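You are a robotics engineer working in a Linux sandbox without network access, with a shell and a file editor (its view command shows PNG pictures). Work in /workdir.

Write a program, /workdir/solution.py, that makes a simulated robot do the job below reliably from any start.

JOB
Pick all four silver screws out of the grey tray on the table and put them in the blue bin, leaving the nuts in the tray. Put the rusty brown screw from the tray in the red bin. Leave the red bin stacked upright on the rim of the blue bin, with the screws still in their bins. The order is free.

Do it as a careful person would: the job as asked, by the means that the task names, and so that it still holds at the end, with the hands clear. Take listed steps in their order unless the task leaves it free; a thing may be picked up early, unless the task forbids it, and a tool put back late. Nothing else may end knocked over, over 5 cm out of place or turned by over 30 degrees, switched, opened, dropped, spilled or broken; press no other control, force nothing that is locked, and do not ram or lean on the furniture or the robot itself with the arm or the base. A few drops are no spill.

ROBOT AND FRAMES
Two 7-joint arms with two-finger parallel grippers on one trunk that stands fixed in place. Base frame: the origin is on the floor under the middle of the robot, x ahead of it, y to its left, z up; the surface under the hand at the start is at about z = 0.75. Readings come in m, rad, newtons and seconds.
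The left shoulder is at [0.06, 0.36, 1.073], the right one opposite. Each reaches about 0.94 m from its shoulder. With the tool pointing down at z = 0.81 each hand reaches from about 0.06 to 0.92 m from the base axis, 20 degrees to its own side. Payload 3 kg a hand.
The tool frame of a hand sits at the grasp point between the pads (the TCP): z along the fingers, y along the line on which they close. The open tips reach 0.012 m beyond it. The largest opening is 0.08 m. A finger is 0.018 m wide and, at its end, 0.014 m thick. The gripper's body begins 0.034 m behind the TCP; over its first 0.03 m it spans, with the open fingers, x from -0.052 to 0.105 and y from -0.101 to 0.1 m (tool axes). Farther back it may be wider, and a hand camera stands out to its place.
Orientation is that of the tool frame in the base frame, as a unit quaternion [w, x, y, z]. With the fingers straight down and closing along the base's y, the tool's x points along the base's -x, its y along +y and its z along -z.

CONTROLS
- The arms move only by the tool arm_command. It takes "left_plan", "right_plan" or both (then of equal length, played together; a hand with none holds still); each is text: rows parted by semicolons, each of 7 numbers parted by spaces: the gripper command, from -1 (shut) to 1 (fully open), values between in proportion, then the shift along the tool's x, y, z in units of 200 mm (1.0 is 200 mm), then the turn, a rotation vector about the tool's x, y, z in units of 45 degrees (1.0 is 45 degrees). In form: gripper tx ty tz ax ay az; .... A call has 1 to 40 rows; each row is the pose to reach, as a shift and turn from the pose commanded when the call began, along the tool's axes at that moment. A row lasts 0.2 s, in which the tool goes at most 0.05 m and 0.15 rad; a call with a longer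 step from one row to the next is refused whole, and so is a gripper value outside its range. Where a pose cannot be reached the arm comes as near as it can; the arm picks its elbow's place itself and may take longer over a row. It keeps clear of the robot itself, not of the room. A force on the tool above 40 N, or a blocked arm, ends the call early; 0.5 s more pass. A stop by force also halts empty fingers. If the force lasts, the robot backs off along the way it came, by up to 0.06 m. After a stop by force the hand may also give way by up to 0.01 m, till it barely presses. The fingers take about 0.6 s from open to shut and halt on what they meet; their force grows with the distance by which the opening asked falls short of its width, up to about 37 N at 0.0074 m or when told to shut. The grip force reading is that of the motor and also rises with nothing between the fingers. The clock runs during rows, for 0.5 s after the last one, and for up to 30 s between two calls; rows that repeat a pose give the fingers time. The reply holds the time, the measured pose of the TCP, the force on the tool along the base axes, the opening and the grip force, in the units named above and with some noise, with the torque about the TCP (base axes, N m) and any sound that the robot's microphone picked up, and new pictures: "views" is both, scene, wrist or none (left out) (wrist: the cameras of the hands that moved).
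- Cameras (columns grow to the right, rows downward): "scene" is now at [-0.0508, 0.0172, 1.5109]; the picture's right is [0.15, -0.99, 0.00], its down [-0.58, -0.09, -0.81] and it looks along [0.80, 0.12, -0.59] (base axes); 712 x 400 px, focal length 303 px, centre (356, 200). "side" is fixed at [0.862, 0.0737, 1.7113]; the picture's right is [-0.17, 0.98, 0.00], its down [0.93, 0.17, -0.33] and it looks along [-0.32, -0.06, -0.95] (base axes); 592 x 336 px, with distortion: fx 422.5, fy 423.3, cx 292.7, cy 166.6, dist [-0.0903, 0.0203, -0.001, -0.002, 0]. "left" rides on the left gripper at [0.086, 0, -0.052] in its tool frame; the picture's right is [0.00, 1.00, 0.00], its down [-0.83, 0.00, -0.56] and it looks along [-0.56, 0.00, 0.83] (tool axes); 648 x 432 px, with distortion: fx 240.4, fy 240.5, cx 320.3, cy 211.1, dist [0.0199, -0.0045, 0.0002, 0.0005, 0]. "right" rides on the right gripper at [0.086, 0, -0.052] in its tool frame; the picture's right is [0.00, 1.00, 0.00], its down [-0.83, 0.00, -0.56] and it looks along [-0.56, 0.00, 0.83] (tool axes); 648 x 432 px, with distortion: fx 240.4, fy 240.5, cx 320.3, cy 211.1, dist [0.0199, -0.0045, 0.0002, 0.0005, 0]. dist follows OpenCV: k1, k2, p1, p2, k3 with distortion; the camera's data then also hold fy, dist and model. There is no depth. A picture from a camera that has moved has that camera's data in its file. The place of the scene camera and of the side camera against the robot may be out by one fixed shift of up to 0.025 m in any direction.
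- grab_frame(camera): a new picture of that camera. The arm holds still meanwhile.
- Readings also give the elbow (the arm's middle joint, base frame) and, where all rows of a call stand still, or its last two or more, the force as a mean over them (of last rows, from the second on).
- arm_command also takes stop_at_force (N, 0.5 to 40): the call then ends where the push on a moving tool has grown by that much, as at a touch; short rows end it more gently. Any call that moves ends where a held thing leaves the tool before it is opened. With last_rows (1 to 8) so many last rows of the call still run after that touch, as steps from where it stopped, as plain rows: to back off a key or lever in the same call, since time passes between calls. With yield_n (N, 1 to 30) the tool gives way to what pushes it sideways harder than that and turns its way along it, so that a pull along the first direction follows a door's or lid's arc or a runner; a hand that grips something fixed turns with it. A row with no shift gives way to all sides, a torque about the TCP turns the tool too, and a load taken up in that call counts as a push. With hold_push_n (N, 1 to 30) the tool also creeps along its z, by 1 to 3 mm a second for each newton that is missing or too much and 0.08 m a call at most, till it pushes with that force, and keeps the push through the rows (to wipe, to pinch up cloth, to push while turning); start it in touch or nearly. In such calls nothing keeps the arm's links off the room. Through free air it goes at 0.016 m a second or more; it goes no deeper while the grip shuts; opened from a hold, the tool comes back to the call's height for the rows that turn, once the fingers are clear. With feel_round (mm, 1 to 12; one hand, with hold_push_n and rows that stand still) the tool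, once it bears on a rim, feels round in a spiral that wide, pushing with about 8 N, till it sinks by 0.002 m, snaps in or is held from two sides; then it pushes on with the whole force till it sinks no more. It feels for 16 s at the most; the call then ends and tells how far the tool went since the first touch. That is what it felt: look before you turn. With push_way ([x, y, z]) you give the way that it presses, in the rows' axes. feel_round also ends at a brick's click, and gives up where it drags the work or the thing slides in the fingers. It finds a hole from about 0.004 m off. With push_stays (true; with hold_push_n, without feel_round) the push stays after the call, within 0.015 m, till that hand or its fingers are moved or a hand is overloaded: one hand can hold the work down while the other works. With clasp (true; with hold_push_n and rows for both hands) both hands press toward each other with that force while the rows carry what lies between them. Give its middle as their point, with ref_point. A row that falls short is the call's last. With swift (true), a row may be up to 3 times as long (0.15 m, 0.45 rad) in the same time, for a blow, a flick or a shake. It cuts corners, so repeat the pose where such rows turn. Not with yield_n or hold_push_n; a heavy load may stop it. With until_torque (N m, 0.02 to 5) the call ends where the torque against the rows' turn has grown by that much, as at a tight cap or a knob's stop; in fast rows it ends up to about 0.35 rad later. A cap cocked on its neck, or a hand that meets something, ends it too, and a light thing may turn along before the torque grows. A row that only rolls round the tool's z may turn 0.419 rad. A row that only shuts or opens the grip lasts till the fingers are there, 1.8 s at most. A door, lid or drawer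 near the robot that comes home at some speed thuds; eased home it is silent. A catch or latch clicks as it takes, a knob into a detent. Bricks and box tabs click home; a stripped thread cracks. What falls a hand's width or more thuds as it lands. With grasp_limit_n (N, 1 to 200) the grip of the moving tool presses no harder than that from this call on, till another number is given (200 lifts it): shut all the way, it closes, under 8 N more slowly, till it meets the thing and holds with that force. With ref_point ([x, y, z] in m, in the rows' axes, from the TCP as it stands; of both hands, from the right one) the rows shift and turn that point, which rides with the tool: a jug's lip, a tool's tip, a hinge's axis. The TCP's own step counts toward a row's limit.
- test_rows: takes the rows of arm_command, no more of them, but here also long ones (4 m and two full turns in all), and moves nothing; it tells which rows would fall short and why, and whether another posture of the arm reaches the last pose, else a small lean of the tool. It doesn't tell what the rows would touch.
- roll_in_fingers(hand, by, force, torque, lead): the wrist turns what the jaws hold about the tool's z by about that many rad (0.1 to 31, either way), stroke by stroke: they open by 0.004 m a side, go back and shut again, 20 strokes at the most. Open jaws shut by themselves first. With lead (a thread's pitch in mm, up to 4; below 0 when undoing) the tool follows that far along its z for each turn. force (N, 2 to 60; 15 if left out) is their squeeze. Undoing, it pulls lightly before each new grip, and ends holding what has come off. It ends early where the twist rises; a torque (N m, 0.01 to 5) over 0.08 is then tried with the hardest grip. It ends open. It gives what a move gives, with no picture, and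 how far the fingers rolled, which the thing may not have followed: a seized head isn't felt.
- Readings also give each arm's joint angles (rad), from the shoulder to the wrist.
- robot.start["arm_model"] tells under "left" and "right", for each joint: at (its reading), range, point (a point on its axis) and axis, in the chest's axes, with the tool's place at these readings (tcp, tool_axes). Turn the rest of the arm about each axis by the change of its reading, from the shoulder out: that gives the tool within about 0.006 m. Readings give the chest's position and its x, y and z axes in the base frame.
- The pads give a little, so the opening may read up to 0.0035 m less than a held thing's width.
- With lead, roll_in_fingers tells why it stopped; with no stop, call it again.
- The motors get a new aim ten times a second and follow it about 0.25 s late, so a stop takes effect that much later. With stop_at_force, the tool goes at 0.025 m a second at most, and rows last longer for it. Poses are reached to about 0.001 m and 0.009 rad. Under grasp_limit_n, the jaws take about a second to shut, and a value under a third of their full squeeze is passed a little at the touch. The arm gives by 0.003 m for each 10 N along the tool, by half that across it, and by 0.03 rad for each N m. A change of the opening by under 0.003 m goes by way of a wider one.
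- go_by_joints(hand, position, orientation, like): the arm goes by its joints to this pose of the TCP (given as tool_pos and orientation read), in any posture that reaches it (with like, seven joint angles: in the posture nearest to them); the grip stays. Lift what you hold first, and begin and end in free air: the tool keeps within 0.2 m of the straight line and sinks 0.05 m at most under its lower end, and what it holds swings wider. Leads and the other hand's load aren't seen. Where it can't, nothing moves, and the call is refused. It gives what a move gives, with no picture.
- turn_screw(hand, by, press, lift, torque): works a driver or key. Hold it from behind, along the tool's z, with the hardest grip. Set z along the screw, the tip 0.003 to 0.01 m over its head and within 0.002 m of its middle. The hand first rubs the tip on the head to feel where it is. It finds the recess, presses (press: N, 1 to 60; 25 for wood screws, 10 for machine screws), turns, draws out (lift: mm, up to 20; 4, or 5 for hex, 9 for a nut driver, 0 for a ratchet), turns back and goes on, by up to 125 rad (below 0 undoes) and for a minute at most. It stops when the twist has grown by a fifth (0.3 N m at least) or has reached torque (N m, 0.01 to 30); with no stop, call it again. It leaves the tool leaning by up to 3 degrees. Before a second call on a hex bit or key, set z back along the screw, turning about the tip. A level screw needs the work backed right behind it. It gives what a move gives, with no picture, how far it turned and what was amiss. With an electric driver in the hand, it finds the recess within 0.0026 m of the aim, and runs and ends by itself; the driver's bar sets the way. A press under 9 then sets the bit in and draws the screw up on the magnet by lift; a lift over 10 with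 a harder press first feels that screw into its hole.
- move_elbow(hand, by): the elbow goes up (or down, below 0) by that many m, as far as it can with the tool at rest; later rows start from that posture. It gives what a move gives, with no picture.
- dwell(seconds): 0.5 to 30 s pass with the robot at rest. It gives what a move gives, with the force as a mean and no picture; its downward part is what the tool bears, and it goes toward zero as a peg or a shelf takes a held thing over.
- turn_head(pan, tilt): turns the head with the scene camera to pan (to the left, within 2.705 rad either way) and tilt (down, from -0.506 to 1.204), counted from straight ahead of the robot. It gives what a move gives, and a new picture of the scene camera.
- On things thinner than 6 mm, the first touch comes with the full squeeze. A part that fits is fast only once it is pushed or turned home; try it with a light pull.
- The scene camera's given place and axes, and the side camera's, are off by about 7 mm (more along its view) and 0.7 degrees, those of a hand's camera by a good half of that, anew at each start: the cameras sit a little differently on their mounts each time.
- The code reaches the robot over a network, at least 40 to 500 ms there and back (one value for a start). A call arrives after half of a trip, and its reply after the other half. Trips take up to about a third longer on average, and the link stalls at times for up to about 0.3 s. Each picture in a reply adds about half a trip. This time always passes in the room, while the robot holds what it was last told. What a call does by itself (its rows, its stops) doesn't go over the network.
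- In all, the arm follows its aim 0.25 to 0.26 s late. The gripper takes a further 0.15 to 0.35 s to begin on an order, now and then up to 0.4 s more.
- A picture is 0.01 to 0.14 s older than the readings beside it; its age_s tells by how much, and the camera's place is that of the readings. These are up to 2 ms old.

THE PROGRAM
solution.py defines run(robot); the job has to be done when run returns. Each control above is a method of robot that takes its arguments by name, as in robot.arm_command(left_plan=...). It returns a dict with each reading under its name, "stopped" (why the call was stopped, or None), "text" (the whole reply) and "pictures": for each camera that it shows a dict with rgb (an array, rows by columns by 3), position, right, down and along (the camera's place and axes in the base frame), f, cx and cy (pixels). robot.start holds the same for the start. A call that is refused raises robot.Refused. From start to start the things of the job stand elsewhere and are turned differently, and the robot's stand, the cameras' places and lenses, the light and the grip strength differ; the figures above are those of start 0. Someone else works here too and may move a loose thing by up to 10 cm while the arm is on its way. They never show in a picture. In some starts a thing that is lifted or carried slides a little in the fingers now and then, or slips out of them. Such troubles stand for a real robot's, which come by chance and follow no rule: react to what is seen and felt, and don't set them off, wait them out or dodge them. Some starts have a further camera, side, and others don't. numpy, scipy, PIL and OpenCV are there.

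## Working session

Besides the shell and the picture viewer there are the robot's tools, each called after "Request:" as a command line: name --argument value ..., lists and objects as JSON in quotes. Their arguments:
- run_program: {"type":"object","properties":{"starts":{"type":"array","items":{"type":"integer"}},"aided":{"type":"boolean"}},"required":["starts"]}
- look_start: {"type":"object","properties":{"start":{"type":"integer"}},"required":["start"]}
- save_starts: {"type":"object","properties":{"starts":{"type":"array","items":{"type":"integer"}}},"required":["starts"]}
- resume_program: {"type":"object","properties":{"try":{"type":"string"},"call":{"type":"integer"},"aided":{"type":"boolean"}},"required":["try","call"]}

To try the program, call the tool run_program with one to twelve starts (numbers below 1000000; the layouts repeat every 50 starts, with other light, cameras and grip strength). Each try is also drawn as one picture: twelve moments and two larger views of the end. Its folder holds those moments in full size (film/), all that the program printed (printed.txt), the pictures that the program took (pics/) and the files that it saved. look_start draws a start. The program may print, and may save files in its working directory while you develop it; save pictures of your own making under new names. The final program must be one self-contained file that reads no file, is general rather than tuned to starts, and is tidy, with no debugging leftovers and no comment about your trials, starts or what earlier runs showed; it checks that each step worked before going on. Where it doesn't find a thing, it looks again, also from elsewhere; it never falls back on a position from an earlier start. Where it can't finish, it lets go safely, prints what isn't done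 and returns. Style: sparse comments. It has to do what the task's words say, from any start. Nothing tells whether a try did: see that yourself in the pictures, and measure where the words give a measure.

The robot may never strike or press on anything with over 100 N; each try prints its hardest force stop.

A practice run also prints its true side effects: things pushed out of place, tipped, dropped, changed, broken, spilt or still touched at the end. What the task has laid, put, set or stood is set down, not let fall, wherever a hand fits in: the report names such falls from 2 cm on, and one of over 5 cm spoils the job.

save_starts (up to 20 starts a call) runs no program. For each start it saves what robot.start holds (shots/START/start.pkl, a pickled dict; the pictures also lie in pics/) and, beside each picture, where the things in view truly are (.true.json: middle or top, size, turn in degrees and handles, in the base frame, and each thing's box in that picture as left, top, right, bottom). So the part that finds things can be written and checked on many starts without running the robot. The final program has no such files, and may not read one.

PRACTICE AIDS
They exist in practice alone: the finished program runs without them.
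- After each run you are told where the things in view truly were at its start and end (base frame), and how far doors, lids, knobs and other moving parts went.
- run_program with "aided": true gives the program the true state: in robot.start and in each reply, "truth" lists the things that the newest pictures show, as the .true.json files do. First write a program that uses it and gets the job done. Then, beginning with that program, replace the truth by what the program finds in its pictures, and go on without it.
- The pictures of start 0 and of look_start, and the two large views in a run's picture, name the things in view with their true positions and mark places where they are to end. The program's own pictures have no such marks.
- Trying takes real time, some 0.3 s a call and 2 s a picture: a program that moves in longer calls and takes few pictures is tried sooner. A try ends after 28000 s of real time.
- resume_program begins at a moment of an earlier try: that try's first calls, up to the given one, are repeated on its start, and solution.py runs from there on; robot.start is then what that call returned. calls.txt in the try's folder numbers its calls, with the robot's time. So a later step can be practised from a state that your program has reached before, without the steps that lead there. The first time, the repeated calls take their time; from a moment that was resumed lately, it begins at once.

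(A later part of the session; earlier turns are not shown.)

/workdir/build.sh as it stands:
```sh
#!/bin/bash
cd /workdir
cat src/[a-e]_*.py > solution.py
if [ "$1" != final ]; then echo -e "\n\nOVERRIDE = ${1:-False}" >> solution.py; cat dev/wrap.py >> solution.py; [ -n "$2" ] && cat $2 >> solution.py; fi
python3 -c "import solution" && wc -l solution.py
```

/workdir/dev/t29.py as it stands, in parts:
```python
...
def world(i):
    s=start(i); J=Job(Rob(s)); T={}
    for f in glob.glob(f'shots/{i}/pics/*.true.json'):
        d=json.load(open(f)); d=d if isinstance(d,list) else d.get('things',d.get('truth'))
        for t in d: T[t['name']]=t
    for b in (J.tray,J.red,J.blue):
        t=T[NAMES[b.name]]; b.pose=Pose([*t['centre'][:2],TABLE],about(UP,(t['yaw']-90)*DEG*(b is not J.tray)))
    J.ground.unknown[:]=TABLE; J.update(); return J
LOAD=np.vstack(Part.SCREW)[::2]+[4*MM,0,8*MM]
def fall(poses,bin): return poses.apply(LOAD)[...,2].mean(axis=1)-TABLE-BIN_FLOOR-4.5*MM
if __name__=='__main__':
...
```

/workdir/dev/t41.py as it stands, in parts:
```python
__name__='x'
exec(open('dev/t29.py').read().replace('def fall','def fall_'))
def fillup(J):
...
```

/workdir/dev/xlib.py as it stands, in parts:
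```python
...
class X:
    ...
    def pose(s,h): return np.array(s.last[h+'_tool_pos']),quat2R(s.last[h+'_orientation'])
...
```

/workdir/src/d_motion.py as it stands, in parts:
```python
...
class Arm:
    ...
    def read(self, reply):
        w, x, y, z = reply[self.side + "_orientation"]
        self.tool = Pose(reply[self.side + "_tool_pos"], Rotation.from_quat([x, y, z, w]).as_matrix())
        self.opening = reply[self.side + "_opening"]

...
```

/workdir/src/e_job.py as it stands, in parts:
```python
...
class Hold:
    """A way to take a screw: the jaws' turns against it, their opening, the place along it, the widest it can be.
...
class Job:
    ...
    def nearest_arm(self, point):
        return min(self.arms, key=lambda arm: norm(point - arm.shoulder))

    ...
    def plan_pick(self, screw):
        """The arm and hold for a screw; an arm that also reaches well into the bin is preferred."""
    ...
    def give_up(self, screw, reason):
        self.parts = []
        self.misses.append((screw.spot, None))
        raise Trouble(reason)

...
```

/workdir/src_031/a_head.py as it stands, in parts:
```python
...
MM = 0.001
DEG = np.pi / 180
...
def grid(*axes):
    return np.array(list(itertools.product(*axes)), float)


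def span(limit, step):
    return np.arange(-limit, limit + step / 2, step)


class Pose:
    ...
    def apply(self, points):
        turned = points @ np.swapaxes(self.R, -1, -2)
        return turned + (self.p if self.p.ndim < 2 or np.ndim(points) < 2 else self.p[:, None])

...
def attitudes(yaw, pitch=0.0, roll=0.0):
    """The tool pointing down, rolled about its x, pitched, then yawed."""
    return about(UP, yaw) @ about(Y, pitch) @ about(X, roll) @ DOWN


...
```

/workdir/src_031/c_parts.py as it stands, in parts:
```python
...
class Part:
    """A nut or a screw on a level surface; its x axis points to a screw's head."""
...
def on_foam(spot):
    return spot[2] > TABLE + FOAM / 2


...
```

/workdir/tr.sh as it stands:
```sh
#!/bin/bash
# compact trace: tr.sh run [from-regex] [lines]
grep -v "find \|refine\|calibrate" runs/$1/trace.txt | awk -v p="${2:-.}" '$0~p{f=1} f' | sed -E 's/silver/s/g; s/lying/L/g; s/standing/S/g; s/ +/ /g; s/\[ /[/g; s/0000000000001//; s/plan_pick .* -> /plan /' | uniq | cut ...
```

Request:
run_program --starts '[29,153,164,156,172]' --aided true

```text
start 29: the program ran to its end; ended at 503 s after 295 calls; force stops 0; side effects: none; picture: runs/038_start29/film.png
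truly, at the start (base frame, m): button head screw middle [0.75, 0.027, 0.826], turned -90.0 degrees; blue parts bin middle [0.543, 0.356, 0.787], turned -34.0 degrees; button head screw middle [0.738, -0.093, 0.819], turned -90.0 degrees; button head screw middle [0.81, -0.093, 0.826], turned -90.0 degrees; button head screw middle [0.858, -0.093, 0.819], turned -90.0 degrees; rusty screw middle [0.738, -0.033, 0.819], turned -90.0 degrees; red parts bin middle [0.422, 0.042, 0.787], turned -10.0 degrees; blue bin's stacking rim top [0.544, 0.357, 0.819], turned -34.0 degrees; grey tray middle [0.8, -0.033, 0.809], turned -90.0 degrees; pick-up magnet middle [0.63, 0.51, 0.783], turned -90.0 degrees; foam insert middle [0.8, -0.033, 0.784], turned -90.0 degrees; hex nut middle [0.835, -0.02, 0.817], turned -71.0 degrees; hex nut middle [0.826, -0.001, 0.817], turned -105.0 degrees; hex nut middle [0.852, -0.018, 0.817], turned -48.0 degrees; hex nut middle [0.857, -0.007, 0.817], turned -85.0 degrees
truly, at the end (base frame, m): button head screw middle [0.534, 0.375, 0.757], turned -141.0 degrees; blue parts bin middle [0.547, 0.354, 0.787], turned -34.0 degrees; button head screw middle [0.526, 0.323, 0.758], turned 53.0 degrees; button head screw middle [0.551, 0.322, 0.757], turned -88.0 degrees; button head screw middle [0.535, 0.336, 0.757], turned -114.0 degrees; rusty screw middle [0.546, 0.33, 0.827], turned -135.0 degrees; red parts bin middle [0.546, 0.352, 0.857], turned -34.0 degrees; blue bin's stacking rim top [0.548, 0.355, 0.819], turned -34.0 degrees; scale power key middle [0.522, -0.599, 0.784], slid to -0.0 (shut 0.0, open 0.002); scale tare key middle [0.522, -0.635, 0.784], slid to -0.0 (shut 0.0, open 0.002); gauge lifting knob middle [0.55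, -0.865, 0.919], slid to -0.0 (shut 0.0, open 0.025); scale part dial middle [0.531, -0.742, 0.793], turned to -45.0 degrees (shut -45.0, open 45.0); counting scale middle [0.62, -0.67, 0.782], turned -90.0 degrees; pick-up magnet middle [0.63, 0.51, 0.783], turned -90.0 degrees; tapped test plate middle [0.61, 0.69, 0.76], turned -90.0 degrees
truly, parts that move: scale power key slides from 0 (shut) to 2 (open) mm: -0 at the start, -0 to -0 on the way, -0 at the end; scale tare key slides from 0 (shut) to 2 (open) mm: -0 at the start, -0 to -0 on the way, -0 at the end; scale part dial turns from -45 (shut) to 45 (open) degrees: -45 at the start, -45 to -45 on the way, -45 at the end; top right small parts cabinet drawer slides from 0 (shut) to 125 (open) mm: 0 at the start, 0 to 0 on the way, 0 at the end; middle right small parts cabinet drawer slides from 0 (shut) to 125 (open) mm: 0 at the start, 0 to 0 on the way, 0 at the end; top third small parts cabinet drawer slides from 0 (shut) to 125 (open) mm: 0 at the start, 0 to 0 on the way, 0 at the end; gauge lifting knob slides from 0 (shut) to 25 (open) mm: -0 at the start, -0 to -0 on the way, -0 at the end; bottom right small parts cabinet drawer slides from 0 (shut) to 125 (open) mm: 0 at the start, 0 to 0 on the way, 0 at the end
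check [ 0.1  0.7 -0.2  0.3  0.1 -0.1] 0
cpu 31 views 53

start 153: the program ran to its end; ended at 666 s after 386 calls; force stops 0; side effects: none; picture: runs/038_start153/film.png
truly, at the start (base frame, m): button head screw middle [0.781, -0.04, 0.826], turned -90.0 degrees; blue parts bin middle [0.859, 0.184, 0.787], turned -28.0 degrees; button head screw middle [0.769, -0.16, 0.819], turned -90.0 degrees; button head screw middle [0.841, -0.16, 0.826], turned -90.0 degrees; button head screw middle [0.889, -0.16, 0.819], turned -90.0 degrees; rusty screw middle [0.769, -0.1, 0.819], turned -90.0 degrees; red parts bin middle [0.656, 0.265, 0.787], turned 99.0 degrees; blue bin's stacking rim top [0.859, 0.185, 0.819], turned -28.0 degrees; grey tray middle [0.831, -0.1, 0.809], turned -90.0 degrees; pick-up magnet middle [0.63, 0.51, 0.783], turned -90.0 degrees; foam insert middle [0.831, -0.1, 0.784], turned -90.0 degrees; hex nut middle [0.857, -0.068, 0.817], turned -105.0 degrees; hex nut middle [0.866, -0.087, 0.817], turned -71.0 degrees; hex nut middle [0.883, -0.085, 0.817], turned -48.0 degrees
truly, at the end (base frame, m): blue parts bin middle [0.855, 0.185, 0.787], turned -29.0 degrees; button head screw middle [0.853, 0.175, 0.757], turned -148.0 degrees; button head screw middle [0.837, 0.154, 0.765], turned -70.0 degrees; button head screw middle [0.855, 0.157, 0.757], turned -95.0 degrees; rusty screw middle [0.824, 0.154, 0.827], turned -121.0 degrees; red parts bin middle [0.851, 0.18, 0.857], turned -29.0 degrees; blue bin's stacking rim top [0.856, 0.186, 0.819], turned -29.0 degrees; scale power key middle [0.522, -0.599, 0.784], slid to -0.0 (shut 0.0, open 0.002); scale tare key middle [0.522, -0.635, 0.784],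 slid to -0.0 (shut 0.0, open 0.002); gauge lifting knob middle [0.55, -0.865, 0.919], slid to -0.0 (shut 0.0, open 0.025); scale part dial middle [0.531, -0.742, 0.793], turned to -45.0 degrees (shut -45.0, open 45.0); gauge power key middle [0.535, -0.865, 0.886], slid to -0.0 (shut 0.0, open 0.002); counting scale middle [0.62, -0.67, 0.782], turned -90.0 degrees; pick-up magnet middle [0.63, 0.51, 0.783], turned -90.0 degrees; tapped test plate middle [0.61, 0.69, 0.76], turned -90.0 degrees
truly, parts that move: scale power key slides from 0 (shut) to 2 (open) mm: -0 at the start, -0 to -0 on the way, -0 at the end; scale tare key slides from 0 (shut) to 2 (open) mm: -0 at the start, -0 to -0 on the way, -0 at the end; scale part dial turns from -45 (shut) to 45 (open) degrees: -45 at the start, -45 to -45 on the way, -45 at the end; gauge lifting knob slides from 0 (shut) to 25 (open) mm: -0 at the start, -0 to -0 on the way, -0 at the end; top right small parts cabinet drawer slides from 0 (shut) to 125 (open) mm: 0 at the start, 0 to 0 on the way, 0 at the end; middle right small parts cabinet drawer slides from 0 (shut) to 125 (open) mm: 0 at the start, 0 to 0 on the way, 0 at the end; top third small parts cabinet drawer slides from 0 (shut) to 125 (open) mm: 0 at the start, 0 to 0 on the way, 0 at the end; bottom right small parts cabinet drawer slides from 0 (shut) to 125 (open) mm: 0 at the start, 0 to 0 on the way, 0 at the end
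check [ 4.8 -0.4 -0.1  0.1  0.3  0.1] 0
cpu 35 views 65

start 164: the program ran to its end; ended at 799 s after 409 calls; force stops 0; side effects: button head screw was let fall 3 cm into its place; picture: runs/038_start164/film.png
truly, at the start (base frame, m): button head screw middle [0.7, -0.096, 0.826], turned -90.0 degrees; blue parts bin middle [0.89, 0.123, 0.787], turned 32.0 degrees; button head screw middle [0.688, -0.216, 0.819], turned -90.0 degrees; button head screw middle [0.76, -0.216, 0.826], turned -90.0 degrees; button head screw middle [0.808, -0.216, 0.819], turned -90.0 degrees; rusty screw middle [0.688, -0.156, 0.819], turned -90.0 degrees; red parts bin middle [0.314, 0.09, 0.787], turned -166.0 degrees; blue bin's stacking rim top [0.889, 0.124, 0.819], turned 32.0 degrees; grey tray middle [0.75, -0.156, 0.809], turned -90.0 degrees; hex nut middle [0.785, -0.143, 0.817], turned -71.0 degrees; hex nut middle [0.776, -0.124, 0.817], turned -105.0 degrees; foam insert middle [0.75, -0.156, 0.784], turned -90.0 degrees; hex nut middle [0.802, -0.141, 0.817], turned -48.0 degrees; hex nut middle [0.807, -0.13, 0.817], turned -85.0 degrees; hex nut middle [0.798, -0.099, 0.817], turned -62.0 degrees; hex nut middle [0.805, -0.084, 0.817], turned -39.0 degrees
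truly, at the end (base frame, m): blue parts bin middle [0.887, 0.121, 0.787], turned 32.0 degrees; button head screw middle [0.893, 0.15, 0.757], turned 85.0 degrees; red parts bin middle [0.888, 0.119, 0.857], turned 32.0 degrees; blue bin's stacking rim top [0.886, 0.122, 0.819], turned 32.0 degrees; gauge lifting knob middle [0.5, -0.815, 0.919], slid to -0.0 (shut 0.0, open 0.025); scale power key middle [0.472, -0.549, 0.784], slid to -0.0 (shut 0.0, open 0.002); scale tare key middle [0.472, -0.585, 0.784], slid to -0.0 (shut 0.0, open 0.002); scale part dial middle [0.481, -0.692, 0.793], turned to -45.0 degrees (shut -45.0, open 45.0); counting scale middle [0.57, -0.62, 0.782], turned -90.0 degrees; pick-up magnet middle [0.58, 0.56, 0.783], turned -90.0 degrees; thickness gauge middle [0.525, -0.815, 0.842], turned -90.0 degrees; tapped test plate middle [0.56, 0.74, 0.76], turned -90.0 degrees
truly, parts that move: scale power key slides from 0 (shut) to 2 (open) mm: -0 at the start, -0 to -0 on the way, -0 at the end; scale tare key slides from 0 (shut) to 2 (open) mm: -0 at the start, -0 to -0 on the way, -0 at the end; scale part dial turns from -45 (shut) to 45 (open) degrees: -45 at the start, -45 to -45 on the way, -45 at the end; gauge lifting knob slides from 0 (shut) to 25 (open) mm: -0 at the start, -0 to -0 on the way, -0 at the end; top right small parts cabinet drawer slides from 0 (shut) to 125 (open) mm: 0 at the start, 0 to 0 on the way, 0 at the end; middle right small parts cabinet drawer slides from 0 (shut) to 125 (open) mm: 0 at the start, 0 to 0 on the way, 0 at the end; bottom right small parts cabinet drawer slides from 0 (shut) to 125 (open) mm: 0 at the start, 0 to 0 on the way, 0 at the end
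check [ 0.6 -0.3 -0.8  0.3 -0.2 -0.4] 0
cpu 34 views 67

start 156: the program ran to its end; ended at 516 s after 293 calls; force stops 0; side effects: none; picture: runs/038_start156/film.png
truly, at the start (base frame, m): button head screw middle [0.7, 0.098, 0.826], turned -90.0 degrees; blue parts bin middle [0.739, 0.35, 0.787], turned -164.0 degrees; button head screw middle [0.688, -0.022, 0.819], turned -90.0 degrees; button head screw middle [0.76, -0.022, 0.826], turned -90.0 degrees; button head screw middle [0.808, -0.022, 0.819], turned -90.0 degrees; rusty screw middle [0.688, 0.038, 0.819], turned -90.0 degrees; red parts bin middle [0.265, 0.182, 0.787], turned -111.0 degrees; blue bin's stacking rim top [0.739, 0.349, 0.819], turned -164.0 degrees; grey tray middle [0.75, 0.038, 0.809], turned -90.0 degrees; foam insert middle [0.75, 0.038, 0.784], turned -90.0 degrees; hex nut middle [0.785, 0.051, 0.817], turned -71.0 degrees; hex nut middle [0.776, 0.07, 0.817], turned -105.0 degrees; hex nut middle [0.802, 0.053, 0.817], turned -48.0 degrees; hex nut middle [0.807, 0.064, 0.817], turned -85.0 degrees; hex nut middle [0.798, 0.095, 0.817], turned -62.0 degrees; pick-up magnet middle [0.58, 0.56, 0.783], turned -90.0 degrees
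truly, at the end (base frame, m): blue parts bin middle [0.736, 0.349, 0.787], turned -164.0 degrees; button head screw middle [0.738, 0.376, 0.757], turned -83.0 degrees; button head screw middle [0.725, 0.384, 0.757], turned -73.0 degrees; rusty screw middle [0.729, 0.391, 0.827], turned -75.0 degrees; red parts bin middle [0.735, 0.351, 0.857], turned -164.0 degrees; blue bin's stacking rim top [0.736, 0.348, 0.819], turned -164.0 degrees; gauge lifting knob middle [0.5, -0.815, 0.919], slid to -0.0 (shut 0.0, open 0.025); scale power key middle [0.472, -0.549, 0.784], slid to -0.0 (shut 0.0, open 0.002); scale tare key middle [0.472, -0.585, 0.784], slid to -0.0 (shut 0.0, open 0.002); scale part dial middle [0.481, -0.692, 0.793], turned to -45.0 degrees (shut -45.0, open 45.0); counting scale middle [0.57, -0.62, 0.782], turned -90.0 degrees; pick-up magnet middle [0.58, 0.56, 0.783], turned -90.0 degrees; thickness gauge middle [0.525, -0.815, 0.842], turned -90.0 degrees; tapped test plate middle [0.56, 0.74, 0.76], turned -90.0 degrees
truly, parts that move: scale power key slides from 0 (shut) to 2 (open) mm: -0 at the start, -0 to -0 on the way, -0 at the end; scale tare key slides from 0 (shut) to 2 (open) mm: -0 at the start, -0 to -0 on the way, -0 at the end; scale part dial turns from -45 (shut) to 45 (open) degrees: -45 at the start, -45 to -45 on the way, -45 at the end; gauge lifting knob slides from 0 (shut) to 25 (open) mm: -0 at the start, -0 to -0 on the way, -0 at the end; top right small parts cabinet drawer slides from 0 (shut) to 125 (open) mm: 0 at the start, 0 to 0 on the way, 0 at the end; middle right small parts cabinet drawer slides from 0 (shut) to 125 (open) mm: 0 at the start, 0 to 0 on the way, 0 at the end; top third small parts cabinet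 drawer slides from 0 (shut) to 125 (open) mm: 0 at the start, 0 to 0 on the way, 0 at the end; bottom right small parts cabinet drawer slides from 0 (shut) to 125 (open) mm: 0 at the start, 0 to 0 on the way, 0 at the end
check [-0.1  0.3 -0.6 -0.3 -0.3  0.1] 0
cpu 31 views 53

start 172: the program ran to its end; ended at 828 s after 440 calls; force stops 0; side effects: none; picture: runs/038_start172/film.png
truly, at the start (base frame, m): button head screw middle [0.75, -0.09, 0.826], turned -90.0 degrees; blue parts bin middle [0.692, 0.155, 0.787], turned -164.0 degrees; button head screw middle [0.738, -0.21, 0.819], turned -90.0 degrees; button head screw middle [0.81, -0.21, 0.826], turned -90.0 degrees; button head screw middle [0.858, -0.21, 0.819], turned -90.0 degrees; rusty screw middle [0.738, -0.15, 0.819], turned -90.0 degrees; red parts bin middle [0.545, 0.117, 0.787], turned 5.0 degrees; blue bin's stacking rim top [0.692, 0.154, 0.819], turned -164.0 degrees; grey tray middle [0.8, -0.15, 0.809], turned -90.0 degrees; foam insert middle [0.8, -0.15, 0.784], turned -90.0 degrees; hex nut middle [0.826, -0.118, 0.817], turned -105.0 degrees; hex nut middle [0.835, -0.137, 0.817], turned -71.0 degrees; hex nut middle [0.852, -0.135, 0.817], turned -48.0 degrees; hex nut middle [0.857, -0.124, 0.817], turned -85.0 degrees; hex nut middle [0.848, -0.093, 0.817], turned -62.0 degrees; scale power key middle [0.522, -0.549, 0.784], slid to -0.0 (shut 0.0, open 0.002)
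truly, at the end (base frame, m): button head screw middle [0.679, 0.178, 0.765], turned -30.0 degrees; blue parts bin middle [0.696, 0.156, 0.787], turned -164.0 degrees; button head screw middle [0.684, 0.189, 0.757], turned -66.0 degrees; button head screw middle [0.66, 0.187, 0.757], turned -64.0 degrees; button head screw middle [0.688, 0.169, 0.757], turned -73.0 degrees; rusty screw middle [0.686, 0.169, 0.827], turned 99.0 degrees; red parts bin middle [0.695, 0.158, 0.857], turned -164.0 degrees; blue bin's stacking rim top [0.696, 0.155, 0.819], turned -164.0 degrees; gauge lifting knob middle [0.55, -0.815, 0.919], slid to -0.0 (shut 0.0, open 0.025); scale power key middle [0.522, -0.549, 0.784], slid to -0.0 (shut 0.0, open 0.002); scale tare key middle [0.522, -0.585, 0.784], slid to -0.0 (shut 0.0, open 0.002); scale part dial middle [0.531, -0.692, 0.793], turned to -45.0 degrees (shut -45.0, open 45.0); counting scale middle [0.62, -0.62, 0.782], turned -90.0 degrees; pick-up magnet middle [0.63, 0.56, 0.783], turned -90.0 degrees
truly, parts that move: scale power key slides from 0 (shut) to 2 (open) mm: -0 at the start, -0 to -0 on the way, -0 at the end; gauge lifting knob slides from 0 (shut) to 25 (open) mm: -0 at the start, -0 to -0 on the way, -0 at the end; scale tare key slides from 0 (shut) to 2 (open) mm: -0 at the start, -0 to -0 on the way, -0 at the end; scale part dial turns from -45 (shut) to 45 (open) degrees: -45 at the start, -45 to -45 on the way, -45 at the end; top right small parts cabinet drawer slides from 0 (shut) to 125 (open) mm: 0 at the start, 0 to 0 on the way, 0 at the end; middle right small parts cabinet drawer slides from 0 (shut) to 125 (open) mm: 0 at the start, 0 to 0 on the way, 0 at the end; bottom right small parts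 cabinet drawer slides from 0 (shut) to 125 (open) mm: 0 at the start, 0 to 0 on the way, 0 at the end
check [-0.2 -0.3 -0.4  0.  -0.  -0.2] 0
cpu 42 views 71
```

```bash
cd /workdir; grep -A40 "stack ()" runs/038_start153/trace.txt | cut -c1-230 | head -40; for s in 29 153 164 156 172; do ./tr.sh 038_start$s . 400 | grep -B3 -A7 move_aside | grep -v "^ plan"; done | cut -c1-170
```

```text
[582s] stack ()
    find blue bin ((v57), [0.8583 0.1837 0.75  ] yaw -118.6 p/r -0.0/0.0) -> ([0.858  0.1841 0.75  ] yaw -118.5 p/r -0.0/0.0, 0.9778, [0. 0. 0.])
    find blue bin ((v57, v58), [0.858  0.1841 0.75  ] yaw -118.5 p/r -0.0/0.0) -> ([0.8582 0.1846 0.75  ] yaw -118.5 p/r -0.0/0.0, 0.9784, [ 0.0035 -0.0022  0.0001])
    learn_tilt left ([ 0.0035 -0.0022  0.0001]) -> [ 2.5052  0.7766 13.6142]
    find red bin ((v59), [0.6564 0.2647 0.75  ] yaw 8.4 p/r -0.0/0.0) -> ([0.6555 0.2653 0.75  ] yaw 8.4 p/r -0.0/0.0, 1.0000, [0. 0. 0.])
    find red bin ((v59, v60), [0.6555 0.2653 0.75  ] yaw 8.4 p/r -0.0/0.0) -> ([0.6558 0.2652 0.75  ] yaw 8.4 p/r -0.0/0.0, 1.0000, [-0.0019 -0.0007 -0.0004])
    learn_tilt left ([-0.0019 -0.0007 -0.0004]) -> [ 2.039   0.6012 13.5181]
[604s] take_red (left, ..., ((poses, 0.0300), (poses, 0.0100)))
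    refine red bin (v61) step [-0.3879 -0.025   0.      0.      0.     -5.316 ] share 0.94
    feel left ([0.6496 0.2206 0.801 ] yaw -171.9 p/r 0.0/0.0, 3) -> False at [0.6479 0.2211 0.8017] yaw -171.7 p/r -0.1/-0.1 F [0.5, 0.4, 0.7]
    set_grip left (0, 7) -> 0.0084
    set_grip left (0) -> 0.0084
[623s] place_red (left)
      #361 TRUTH red parts bin [0.656, 0.265, 0.787] 99.0 -> [0.817, 0.326, 0.892] 120.0 tilt 0
    find blue bin ((v62), [0.8582 0.1846 0.75  ] yaw -118.5 p/r -0.0/0.0) -> ([0.8573 0.183  0.75  ] yaw -118.9 p/r -0.0/0.0, 0.9353, [0. 0. 0.])
      #366 TRUTH red parts bin [0.817, 0.326, 0.892] 120.0 -> [0.855, 0.178, 0.861] -29.0 tilt 5
         blue [0.859, 0.184, 0.787] -28.0 0         red  [0.855, 0.178, 0.861] -29.0 5
    feel left ([0.8228 0.2129 0.8657] yaw 61.1 p/r 0.0/5.0, 2) -> True at [0.8231 0.2128 0.8708] yaw 60.8 p/r 0.2/5.1 F [0.7, -0.9, 0.3]
      #369 TRUTH blue parts bin [0.859, 0.184, 0.787] -28.0 -> [0.856, 0.185, 0.787] -29.0 tilt 0
      #369 TRUTH red parts bin [0.855, 0.178, 0.861] -29.0 -> [0.849, 0.181, 0.862] -29.0 tilt 5
         blue [0.856, 0.185, 0.787] -29.0 0         red  [0.849, 0.181, 0.862] -29.0 5
    feel left ([0.818  0.2155 0.8728] yaw 61.1 p/r 0.0/5.0, 6) -> False at [0.8174 0.2155 0.8724] yaw 61.2 p/r -0.2/4.6 F [-0.1, -0.3, -1.2]
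      #371 TRUTH red parts bin [0.849, 0.181, 0.862] -29.0 -> [0.851, 0.18, 0.858] -29.0 tilt 0
         blue [0.855, 0.185, 0.787] -29.0 0         red  [0.851, 0.18, 0.858] -29.0 0
    feel left ([0.8206 0.2141 0.8727] yaw 61.1 p/r 0.0/0.0, 4) -> False at [0.8205 0.2141 0.8726] yaw 61.3 p/r 0.2/0.1 F [0.8, -0.1, -0.9]
         blue [0.855, 0.185, 0.787] -29.0 0         red  [0.851, 0.18, 0.857] -29.0 0
    feel left ([0.8201 0.2143 0.8677] yaw 61.1 p/r 0.0/0.0, 2) -> True at [0.8207 0.2142 0.8707] yaw 61.3 p/r 0.2/0.1 F [0.3, 0.4, 0.0]
    set_grip left (0.0320) -> 0.0324
[651s] check_stack ()
    refine red bin (v63, v64) step [ 3.3867 -0.3443 -0.1196  1.9373  4.8915 -7.8261] share 0.84
    refine blue bin (v63, v64) step [ -1.3692   0.1212   0.       0.       0.     -10.1919] share 0.93
check [ 4.8 -0.4 -0.1  0.1  0.3  0.1] 0
 scan (v14) nuts 0 | L/s/0@[0.861 -0.093]:0.84 err 3.1
 feel right ([0.8681 -0.091 0.8293] yaw 180.0 p/r 22.0/-9.7) -> True at [0.8691 -0.0906 0.8328] yaw -179.9 p/r 22.0/-9.4 F [-0.2, 0.5, 0.5]
 set_grip right (0, 7) -> 0.0103
[111s] move_aside (right, L/s/0@[0.858 -0.093]:0.71, hold(open 0.019, along 0.00900))
 feel right ([0.7941 -0.0156 0.8328] yaw -179.9 p/r 22.0/-9.4) -> False at [0.7944 -0.0169 0.833 ] yaw -179.9 p/r 22.1/-9.4 F [0.3, 0.0, 0.0]
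 set_grip right (0.0190) -> 0.0193
[120s] pick (L/s/0@[0.738 -0.093]:0.78)
 scan (v15, v16) nuts 0 | L/rusty/0@[0.738 -0.033]:0.84 err 0.6 | L/s/0@[0.738 -0.093]:0.73 err 0.6
 scan (v17) nuts 0 | L/s/0@[0.736 -0.093]:0.81 err 2.1
 scan (v24) nuts 0 | L/s/0@[0.893 -0.161]:0.77 err 3.0
 feel right ([0.8977 -0.1578 0.8299] yaw 180.0 p/r 28.0/-10.6) -> True at [0.8977 -0.1574 0.8334] yaw -180.0 p/r 27.9/-10.7 F [0.0, 0.4, 1.2]
 set_grip right (0, 7) -> 0.0091
[240s] move_aside (right, L/s/0@[0.889 -0.161]:0.71, hold(open 0.019, along 0.00900))
 feel right ([0.8227 -0.1124 0.8334] yaw -180.0 p/r 27.9/-10.7) -> True at [0.8225 -0.1118 0.8364] yaw -179.8 p/r 27.9/-10.7 F [-0.3, -0.4, 0.5]
 set_grip right (0.0190) -> 0.0189
[249s] pick (L/s/0@[0.814 -0.116]:0.71)
 scan (v25, v26) nuts 3 | L/rusty/0@[0.77 -0.101]:0.87 err 0.6 | S/s/0@[0.84 -0.161]:0.84 err 1.1 | L/s/350@[0.815 -0.115]:0.76 err 0.8
 scan (v27) nuts 0 | L/s/350@[0.813 -0.115]:0.81 err 2.2
 scan (v24) nuts 0 | L/s/0@[0.69 -0.216]:0.77 err 2.3
 feel left ([0.6983 -0.2137 0.8293] yaw 180.0 p/r 22.0/-9.7) -> True at [0.6987 -0.2127 0.8331] yaw 179.8 p/r 21.9/-9.7 F [0.3, 0.0, 0.5]
 set_grip left (0, 7) -> 0.0106
[253s] move_aside (left, L/s/0@[0.688 -0.215]:0.80, hold(open 0.019, along 0.00900))
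 feel left ([0.7437 -0.1377 0.8331] yaw 179.8 p/r 21.9/-9.7) -> False at [0.7432 -0.138 0.8331] yaw 179.7 p/r 22.0/-9.8 F [1.1, 0.7, 0.4]
 set_grip left (0.0190) -> 0.0187
[262s] pick (L/s/0@[0.733 -0.14 ]:0.80)
 scan (v25, v26) nuts 2 | L/rusty/0@[0.689 -0.155]:0.86 err 1.7 | L/s/0@[0.733 -0.142]:0.79 err 0.6 | S/s/0@[0.7 -0.097]:0.76 err 1.0
 scan (v27) nuts 0 | L/s/0@[0.734 -0.141]:0.75 err 1.7
 scan (v20) nuts 0 | L/s/0@[0.811 -0.023]:0.80 err 2.7
 feel left ([0.8188 -0.0208 0.8285] yaw 180.0 p/r 17.0/-8.6) -> True at [0.8188 -0.0206 0.8321] yaw -179.8 p/r 17.2/-8.6 F [0.2, -0.4, 0.1]
 set_grip left (0, 7) -> 0.0107
[169s] move_aside (left, L/s/0@[0.808 -0.023]:0.72, hold(open 0.019, along 0.00900))
 feel left ([0.7588 0.0244 0.8321] yaw -179.8 p/r 17.2/-8.6) -> False at [0.7594 0.0244 0.8324] yaw -179.8 p/r 17.3/-8.7 F [-0.5, -0.6, -0.3]
 set_grip left (0.0190) -> 0.0187
[178s] pick (L/s/0@[0.748 0.022]:0.72)
 scan (v21, v22) nuts 4 | L/rusty/0@[0.688 0.037]:0.89 err 1.1 | S/s/0@[0.76 -0.022]:0.86 err 0.5 | L/s/0@[0.749 0.021]:0.74 err 1.1
 scan (v23) nuts 0 | L/s/0@[0.751 0.022]:0.82 err 1.7
 scan (v14) nuts 0 | L/s/0@[0.861 -0.211]:0.84 err 2.9
 feel right ([0.8712 -0.2094 0.8275] yaw 180.0 p/r 12.0/-7.3) -> True at [0.8711 -0.2113 0.831 ] yaw -179.9 p/r 11.8/-7.6 F [-1.4, 0.1, -0.1]
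 set_grip right (0, 7) -> 0.0104
[117s] move_aside (right, L/s/0@[0.86 -0.21]:0.83, hold(open 0.019, along 0.00900))
 feel right ([0.8111 -0.1663 0.831 ] yaw -179.9 p/r 11.8/-7.6) -> False at [0.8108 -0.1656 0.8317] yaw -179.9 p/r 11.8/-7.6 F [0.0, -0.2, -0.1]
 set_grip right (0.0190) -> 0.0193
[126s] pick (L/s/0@[0.8 -0.165]:0.83)
 scan (v15, v16) nuts 4 | S/s/0@[0.811 -0.211]:0.88 err 0.7 | L/rusty/0@[0.74 -0.151]:0.87 err 1.8 | L/s/0@[0.8 -0.166]:0.83 err 1.8 | L/s/0@[0.74 -0.212]:0.75 err 1.8
 scan (v17) nuts 0 | L/s/0@[0.801 -0.167]:0.81 err 2.9
```

```bash
cd /workdir; python3 - <<'E'
import sys; sys.path.insert(0,'dev'); from sub import sub
sub('e','''        pitches = np.array([0, 6, 12, 17, 22, 28, -6, -12, -17, -22, -28]) * DEG
''','''        pitches = np.outer([1, -1], [6, 12, 17, 22, 28] + [36, 44] * (not on_foam(screw.spot))) * DEG
''')
sub('e','''        R = attitudes(*grid(screw.yaw + self.turns, pitches, span(15 * DEG, 1.5 * DEG)).T)
''','''        R = attitudes(*grid(screw.yaw + self.turns, np.append(0, pitches), span(15 * DEG, 1.5 * DEG)).T)
''')
sub('e','''Hold([20, -20, 160, 200], 22, 0, 13, 6), Hold([90, 270], 35, 0, 27, 6)]}''',
 '''Hold([20, -20, 160, 200], 22, 0, 13, 6), Hold(range(0, 360, 15), 35, 0, 27, 8)]}''')
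sub('e','''        """The arm and hold for a screw; an arm that also reaches well into the bin is preferred."""''',
 '''        """The arm and the hold, if there is one; an arm that also reaches well into the bin is preferred."""''')
sub('e','''        if not options:
            self.give_up(screw, "no hand can take hold of the screw")
        return min(options, key=lambda option: option[0])[1:]
''','''        return min(options, key=lambda option: option[0])[1:] if options else (self.nearest_arm(screw.spot), None)
''')
sub('e','''        arm, hold = self.plan_pick(screw)
        self.misses''','''        arm, hold = self.plan_pick(screw)
        if not hold:
            self.give_up(screw, "no hand can take hold of the screw")
        self.misses''')
sub('e','[5 * MM, 4 * MM, 3 * MM,','[6 * MM, 4 * MM, 3 * MM,')
E
cat > dev/t42.py <<'E'
__name__='x'
exec(open('dev/t29.py').read().replace('def fall','def fall_'))
J=world(15); c=J.tray.pose.p
for name,base,out in (('left',c+[0.05,.149,0],Y),('front',c+[-.199,0,0],-X),('bin',J.red.pose.apply(np.array([0,.045,0])),J.red.pose.R[:,1])):
  for d in (.008,.015,.022,.03,.045):
    row=[]
    for yw in (0,30,45,60,90,135,200,270):
        s=Part('lying',yw*DEG,base+out*d,.8,'silver'); J.parts=[s]; t=time.time(); arm,hold=J.plan_pick(s); t=time.time()-t
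        row.append(f"{hold.along*1e3:.0f}/{hold.opening*1e3:.0f}" if hold else '--')
    print(name,d,row,round(t,1))
E
python3 dev/t42.py
```

```text
left 0.008 ['--', '--', '--', '--', '--', '--', '--', '--'] 0.5
left 0.015 ['--', '--', '--', '--', '--', '--', '--', '--'] 0.4
left 0.022 ['--', '--', '--', '--', '9/19', '--', '--', '--'] 0.5
left 0.03 ['--', '--', '--', '9/19', '9/19', '--', '--', '--'] 0.5
left 0.045 ['0/35', '0/35', '0/22', '9/19', '0/22', '0/35', '0/35', '0/22'] 0.5
front 0.008 ['--', '--', '--', '--', '--', '--', '--', '--'] 0.5
front 0.015 ['--', '--', '--', '--', '--', '--', '--', '--'] 0.5
front 0.022 ['-6/16', '--', '--', '--', '--', '--', '9/19', '--'] 0.7
front 0.03 ['-6/16', '--', '--', '--', '--', '--', '9/19', '--'] 0.5
front 0.045 ['-6/16', '0/22', '0/35', '0/35', '0/35', '0/35', '-6/16', '0/35'] 0.6
bin 0.008 ['--', '--', '--', '--', '--', '--', '--', '--'] 0.5
bin 0.015 ['-6/16', '--', '--', '--', '--', '--', '--', '--'] 0.6
bin 0.022 ['-9/16', '0/35', '0/35', '0/35', '0/35', '0/35', '9/19', '0/35'] 0.5
bin 0.03 ['-9/16', '0/22', '0/35', '0/35', '0/35', '0/35', '9/19', '0/35'] 0.6
bin 0.045 ['-6/16', '-6/16', '0/35', '0/35', '0/35', '0/35', '-6/16', '0/35'] 0.5
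```

```bash
cd /workdir; ./build.sh final; awk 'length>120{print FILENAME": "FNR": "length}' solution.py; python3 - <<'E'
import re,ast,collections
s=open('/workdir/solution.py').read()
t=ast.parse(s)
names=set()
for n in ast.walk(t):
    if isinstance(n,(ast.FunctionDef,ast.ClassDef)): names.add(n.name)
    if isinstance(n,ast.Name) and isinstance(n.ctx,ast.Store): names.add(n.id)
    if isinstance(n,ast.Attribute) and isinstance(n.ctx,ast.Store): names.add(n.attr)
    if isinstance(n,ast.arg): names.add(n.arg)
print([n for n in names if len(re.findall(r'\b'+re.escape(n)+r'\b',s))<2])
E
grep -n "#" solution.py | grep -v -- "------"; sed -n '/^class Hold/,/^def fall/p' solution.py
```

```text
1436 solution.py
solution.py: 1303: 121
['__matmul__', 'run', '__getitem__']
24:# A bin's frame: x toward its low front, z up from the middle of its footprint.
536:    # A nut's outline fits a screw up to this share as well as the screw's own does.
650:        # Right before the robot there is room to move, though not for certain a table to put things on.
706:    # Passes over the tray and the bins even if they have been moved.
906:# The cost of passing a screw to the other arm by way of the table.
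908:# Stacked, the red bin has more play toward the blue one's open front than toward its back wall.
1172:        # A single view is sure only across the jaws.
1291:        # Lying screws go first: a screw left standing in the bin is in the way of the next.
class Hold:
    """A way to take a screw: the jaws' turns against it, their opening, the place along it, the widest it can be.

    Only a hold on the shank is firm; squeezed hard at its head, a screw may spring out."""

    def __init__(self, turns, opening, along, widest, cost):
        self.turns, self.cost, self.firm = np.array(turns) * DEG, cost, widest <= 8
        self.opening, self.along, self.widest = opening * MM, along * MM, widest * MM

    def poses(self, arm, screw):
        pitches = np.outer([1, -1], [6, 12, 17, 22, 28] + [36, 44] * (not on_foam(screw.spot))) * DEG
        R = attitudes(*grid(screw.yaw + self.turns, np.append(0, pitches), span(15 * DEG, 1.5 * DEG)).T)
        spot, axis = screw.pose.apply(X * self.along), screw.pose.R[:, 0]
        low_side = R[..., 0] * np.clip(-R[:, 2:, 0] * 25, -6, 6) * MM
        poses = Pose(spot - R[..., 2] * TIP - low_side * (not self.firm), R)
        tips = np.vstack(fingers(self.opening))
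        air = 9 * MM if screw.form == "standing" else 0
        poses.p[:, 2] += screw.spot[2] + air - poses.apply(tips)[..., 2].min(axis=1)
        pinched = spot + np.outer(low_side @ axis, axis) * self.firm
        bite = TIP - ((pinched - poses.p) * R[..., 2]).sum(axis=1)
        cost = self.cost + 4 * np.exp(-bite / (1.5 * MM)) + (leaning(R) / (20 * DEG)) ** 2 + arm.effort(poses)
        cost[bite < (1.2 if self.firm else -0.5) * MM] = np.inf
        able = np.isfinite(cost)
        swept = np.vstack([tips] + fingers(max(self.opening - 0.016, 0)) + [HAND + UP * 1.5 * MM])
        cost[able] += np.where(arm.ground.clearance(poses[able], swept) > -0.3 * MM, 0, np.inf)
        return poses, cost


HOLDS = {"standing": [Hold(range(0, 360, 15), 22, -8, 8, 0)],
         "lying": [Hold([0, 180], 16, -6, 7.5, 0), Hold([0, 180], 16, -9, 7.5, 1), Hold([0, 180], 19, 9, 13, 4),
                   Hold([20, -20, 160, 200], 22, 0, 13, 6), Hold(range(0, 360, 15), 35, 0, 27, 8)]}


def fall(poses, load, bin):
```

```bash
cd /workdir; python3 - <<'E'
import sys; sys.path.insert(0,'dev'); from sub import sub
sub('e','''        """An arm, the costs of its grips and the poses that follow them; none follow if the bin must first be turned."""''',
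'''        """An arm, the costs of its grips and the poses that follow; none follow if the bin must first be turned."""''')
E
./build.sh final; cp solution.py final_v1.py
```

```text
1436 solution.py
```

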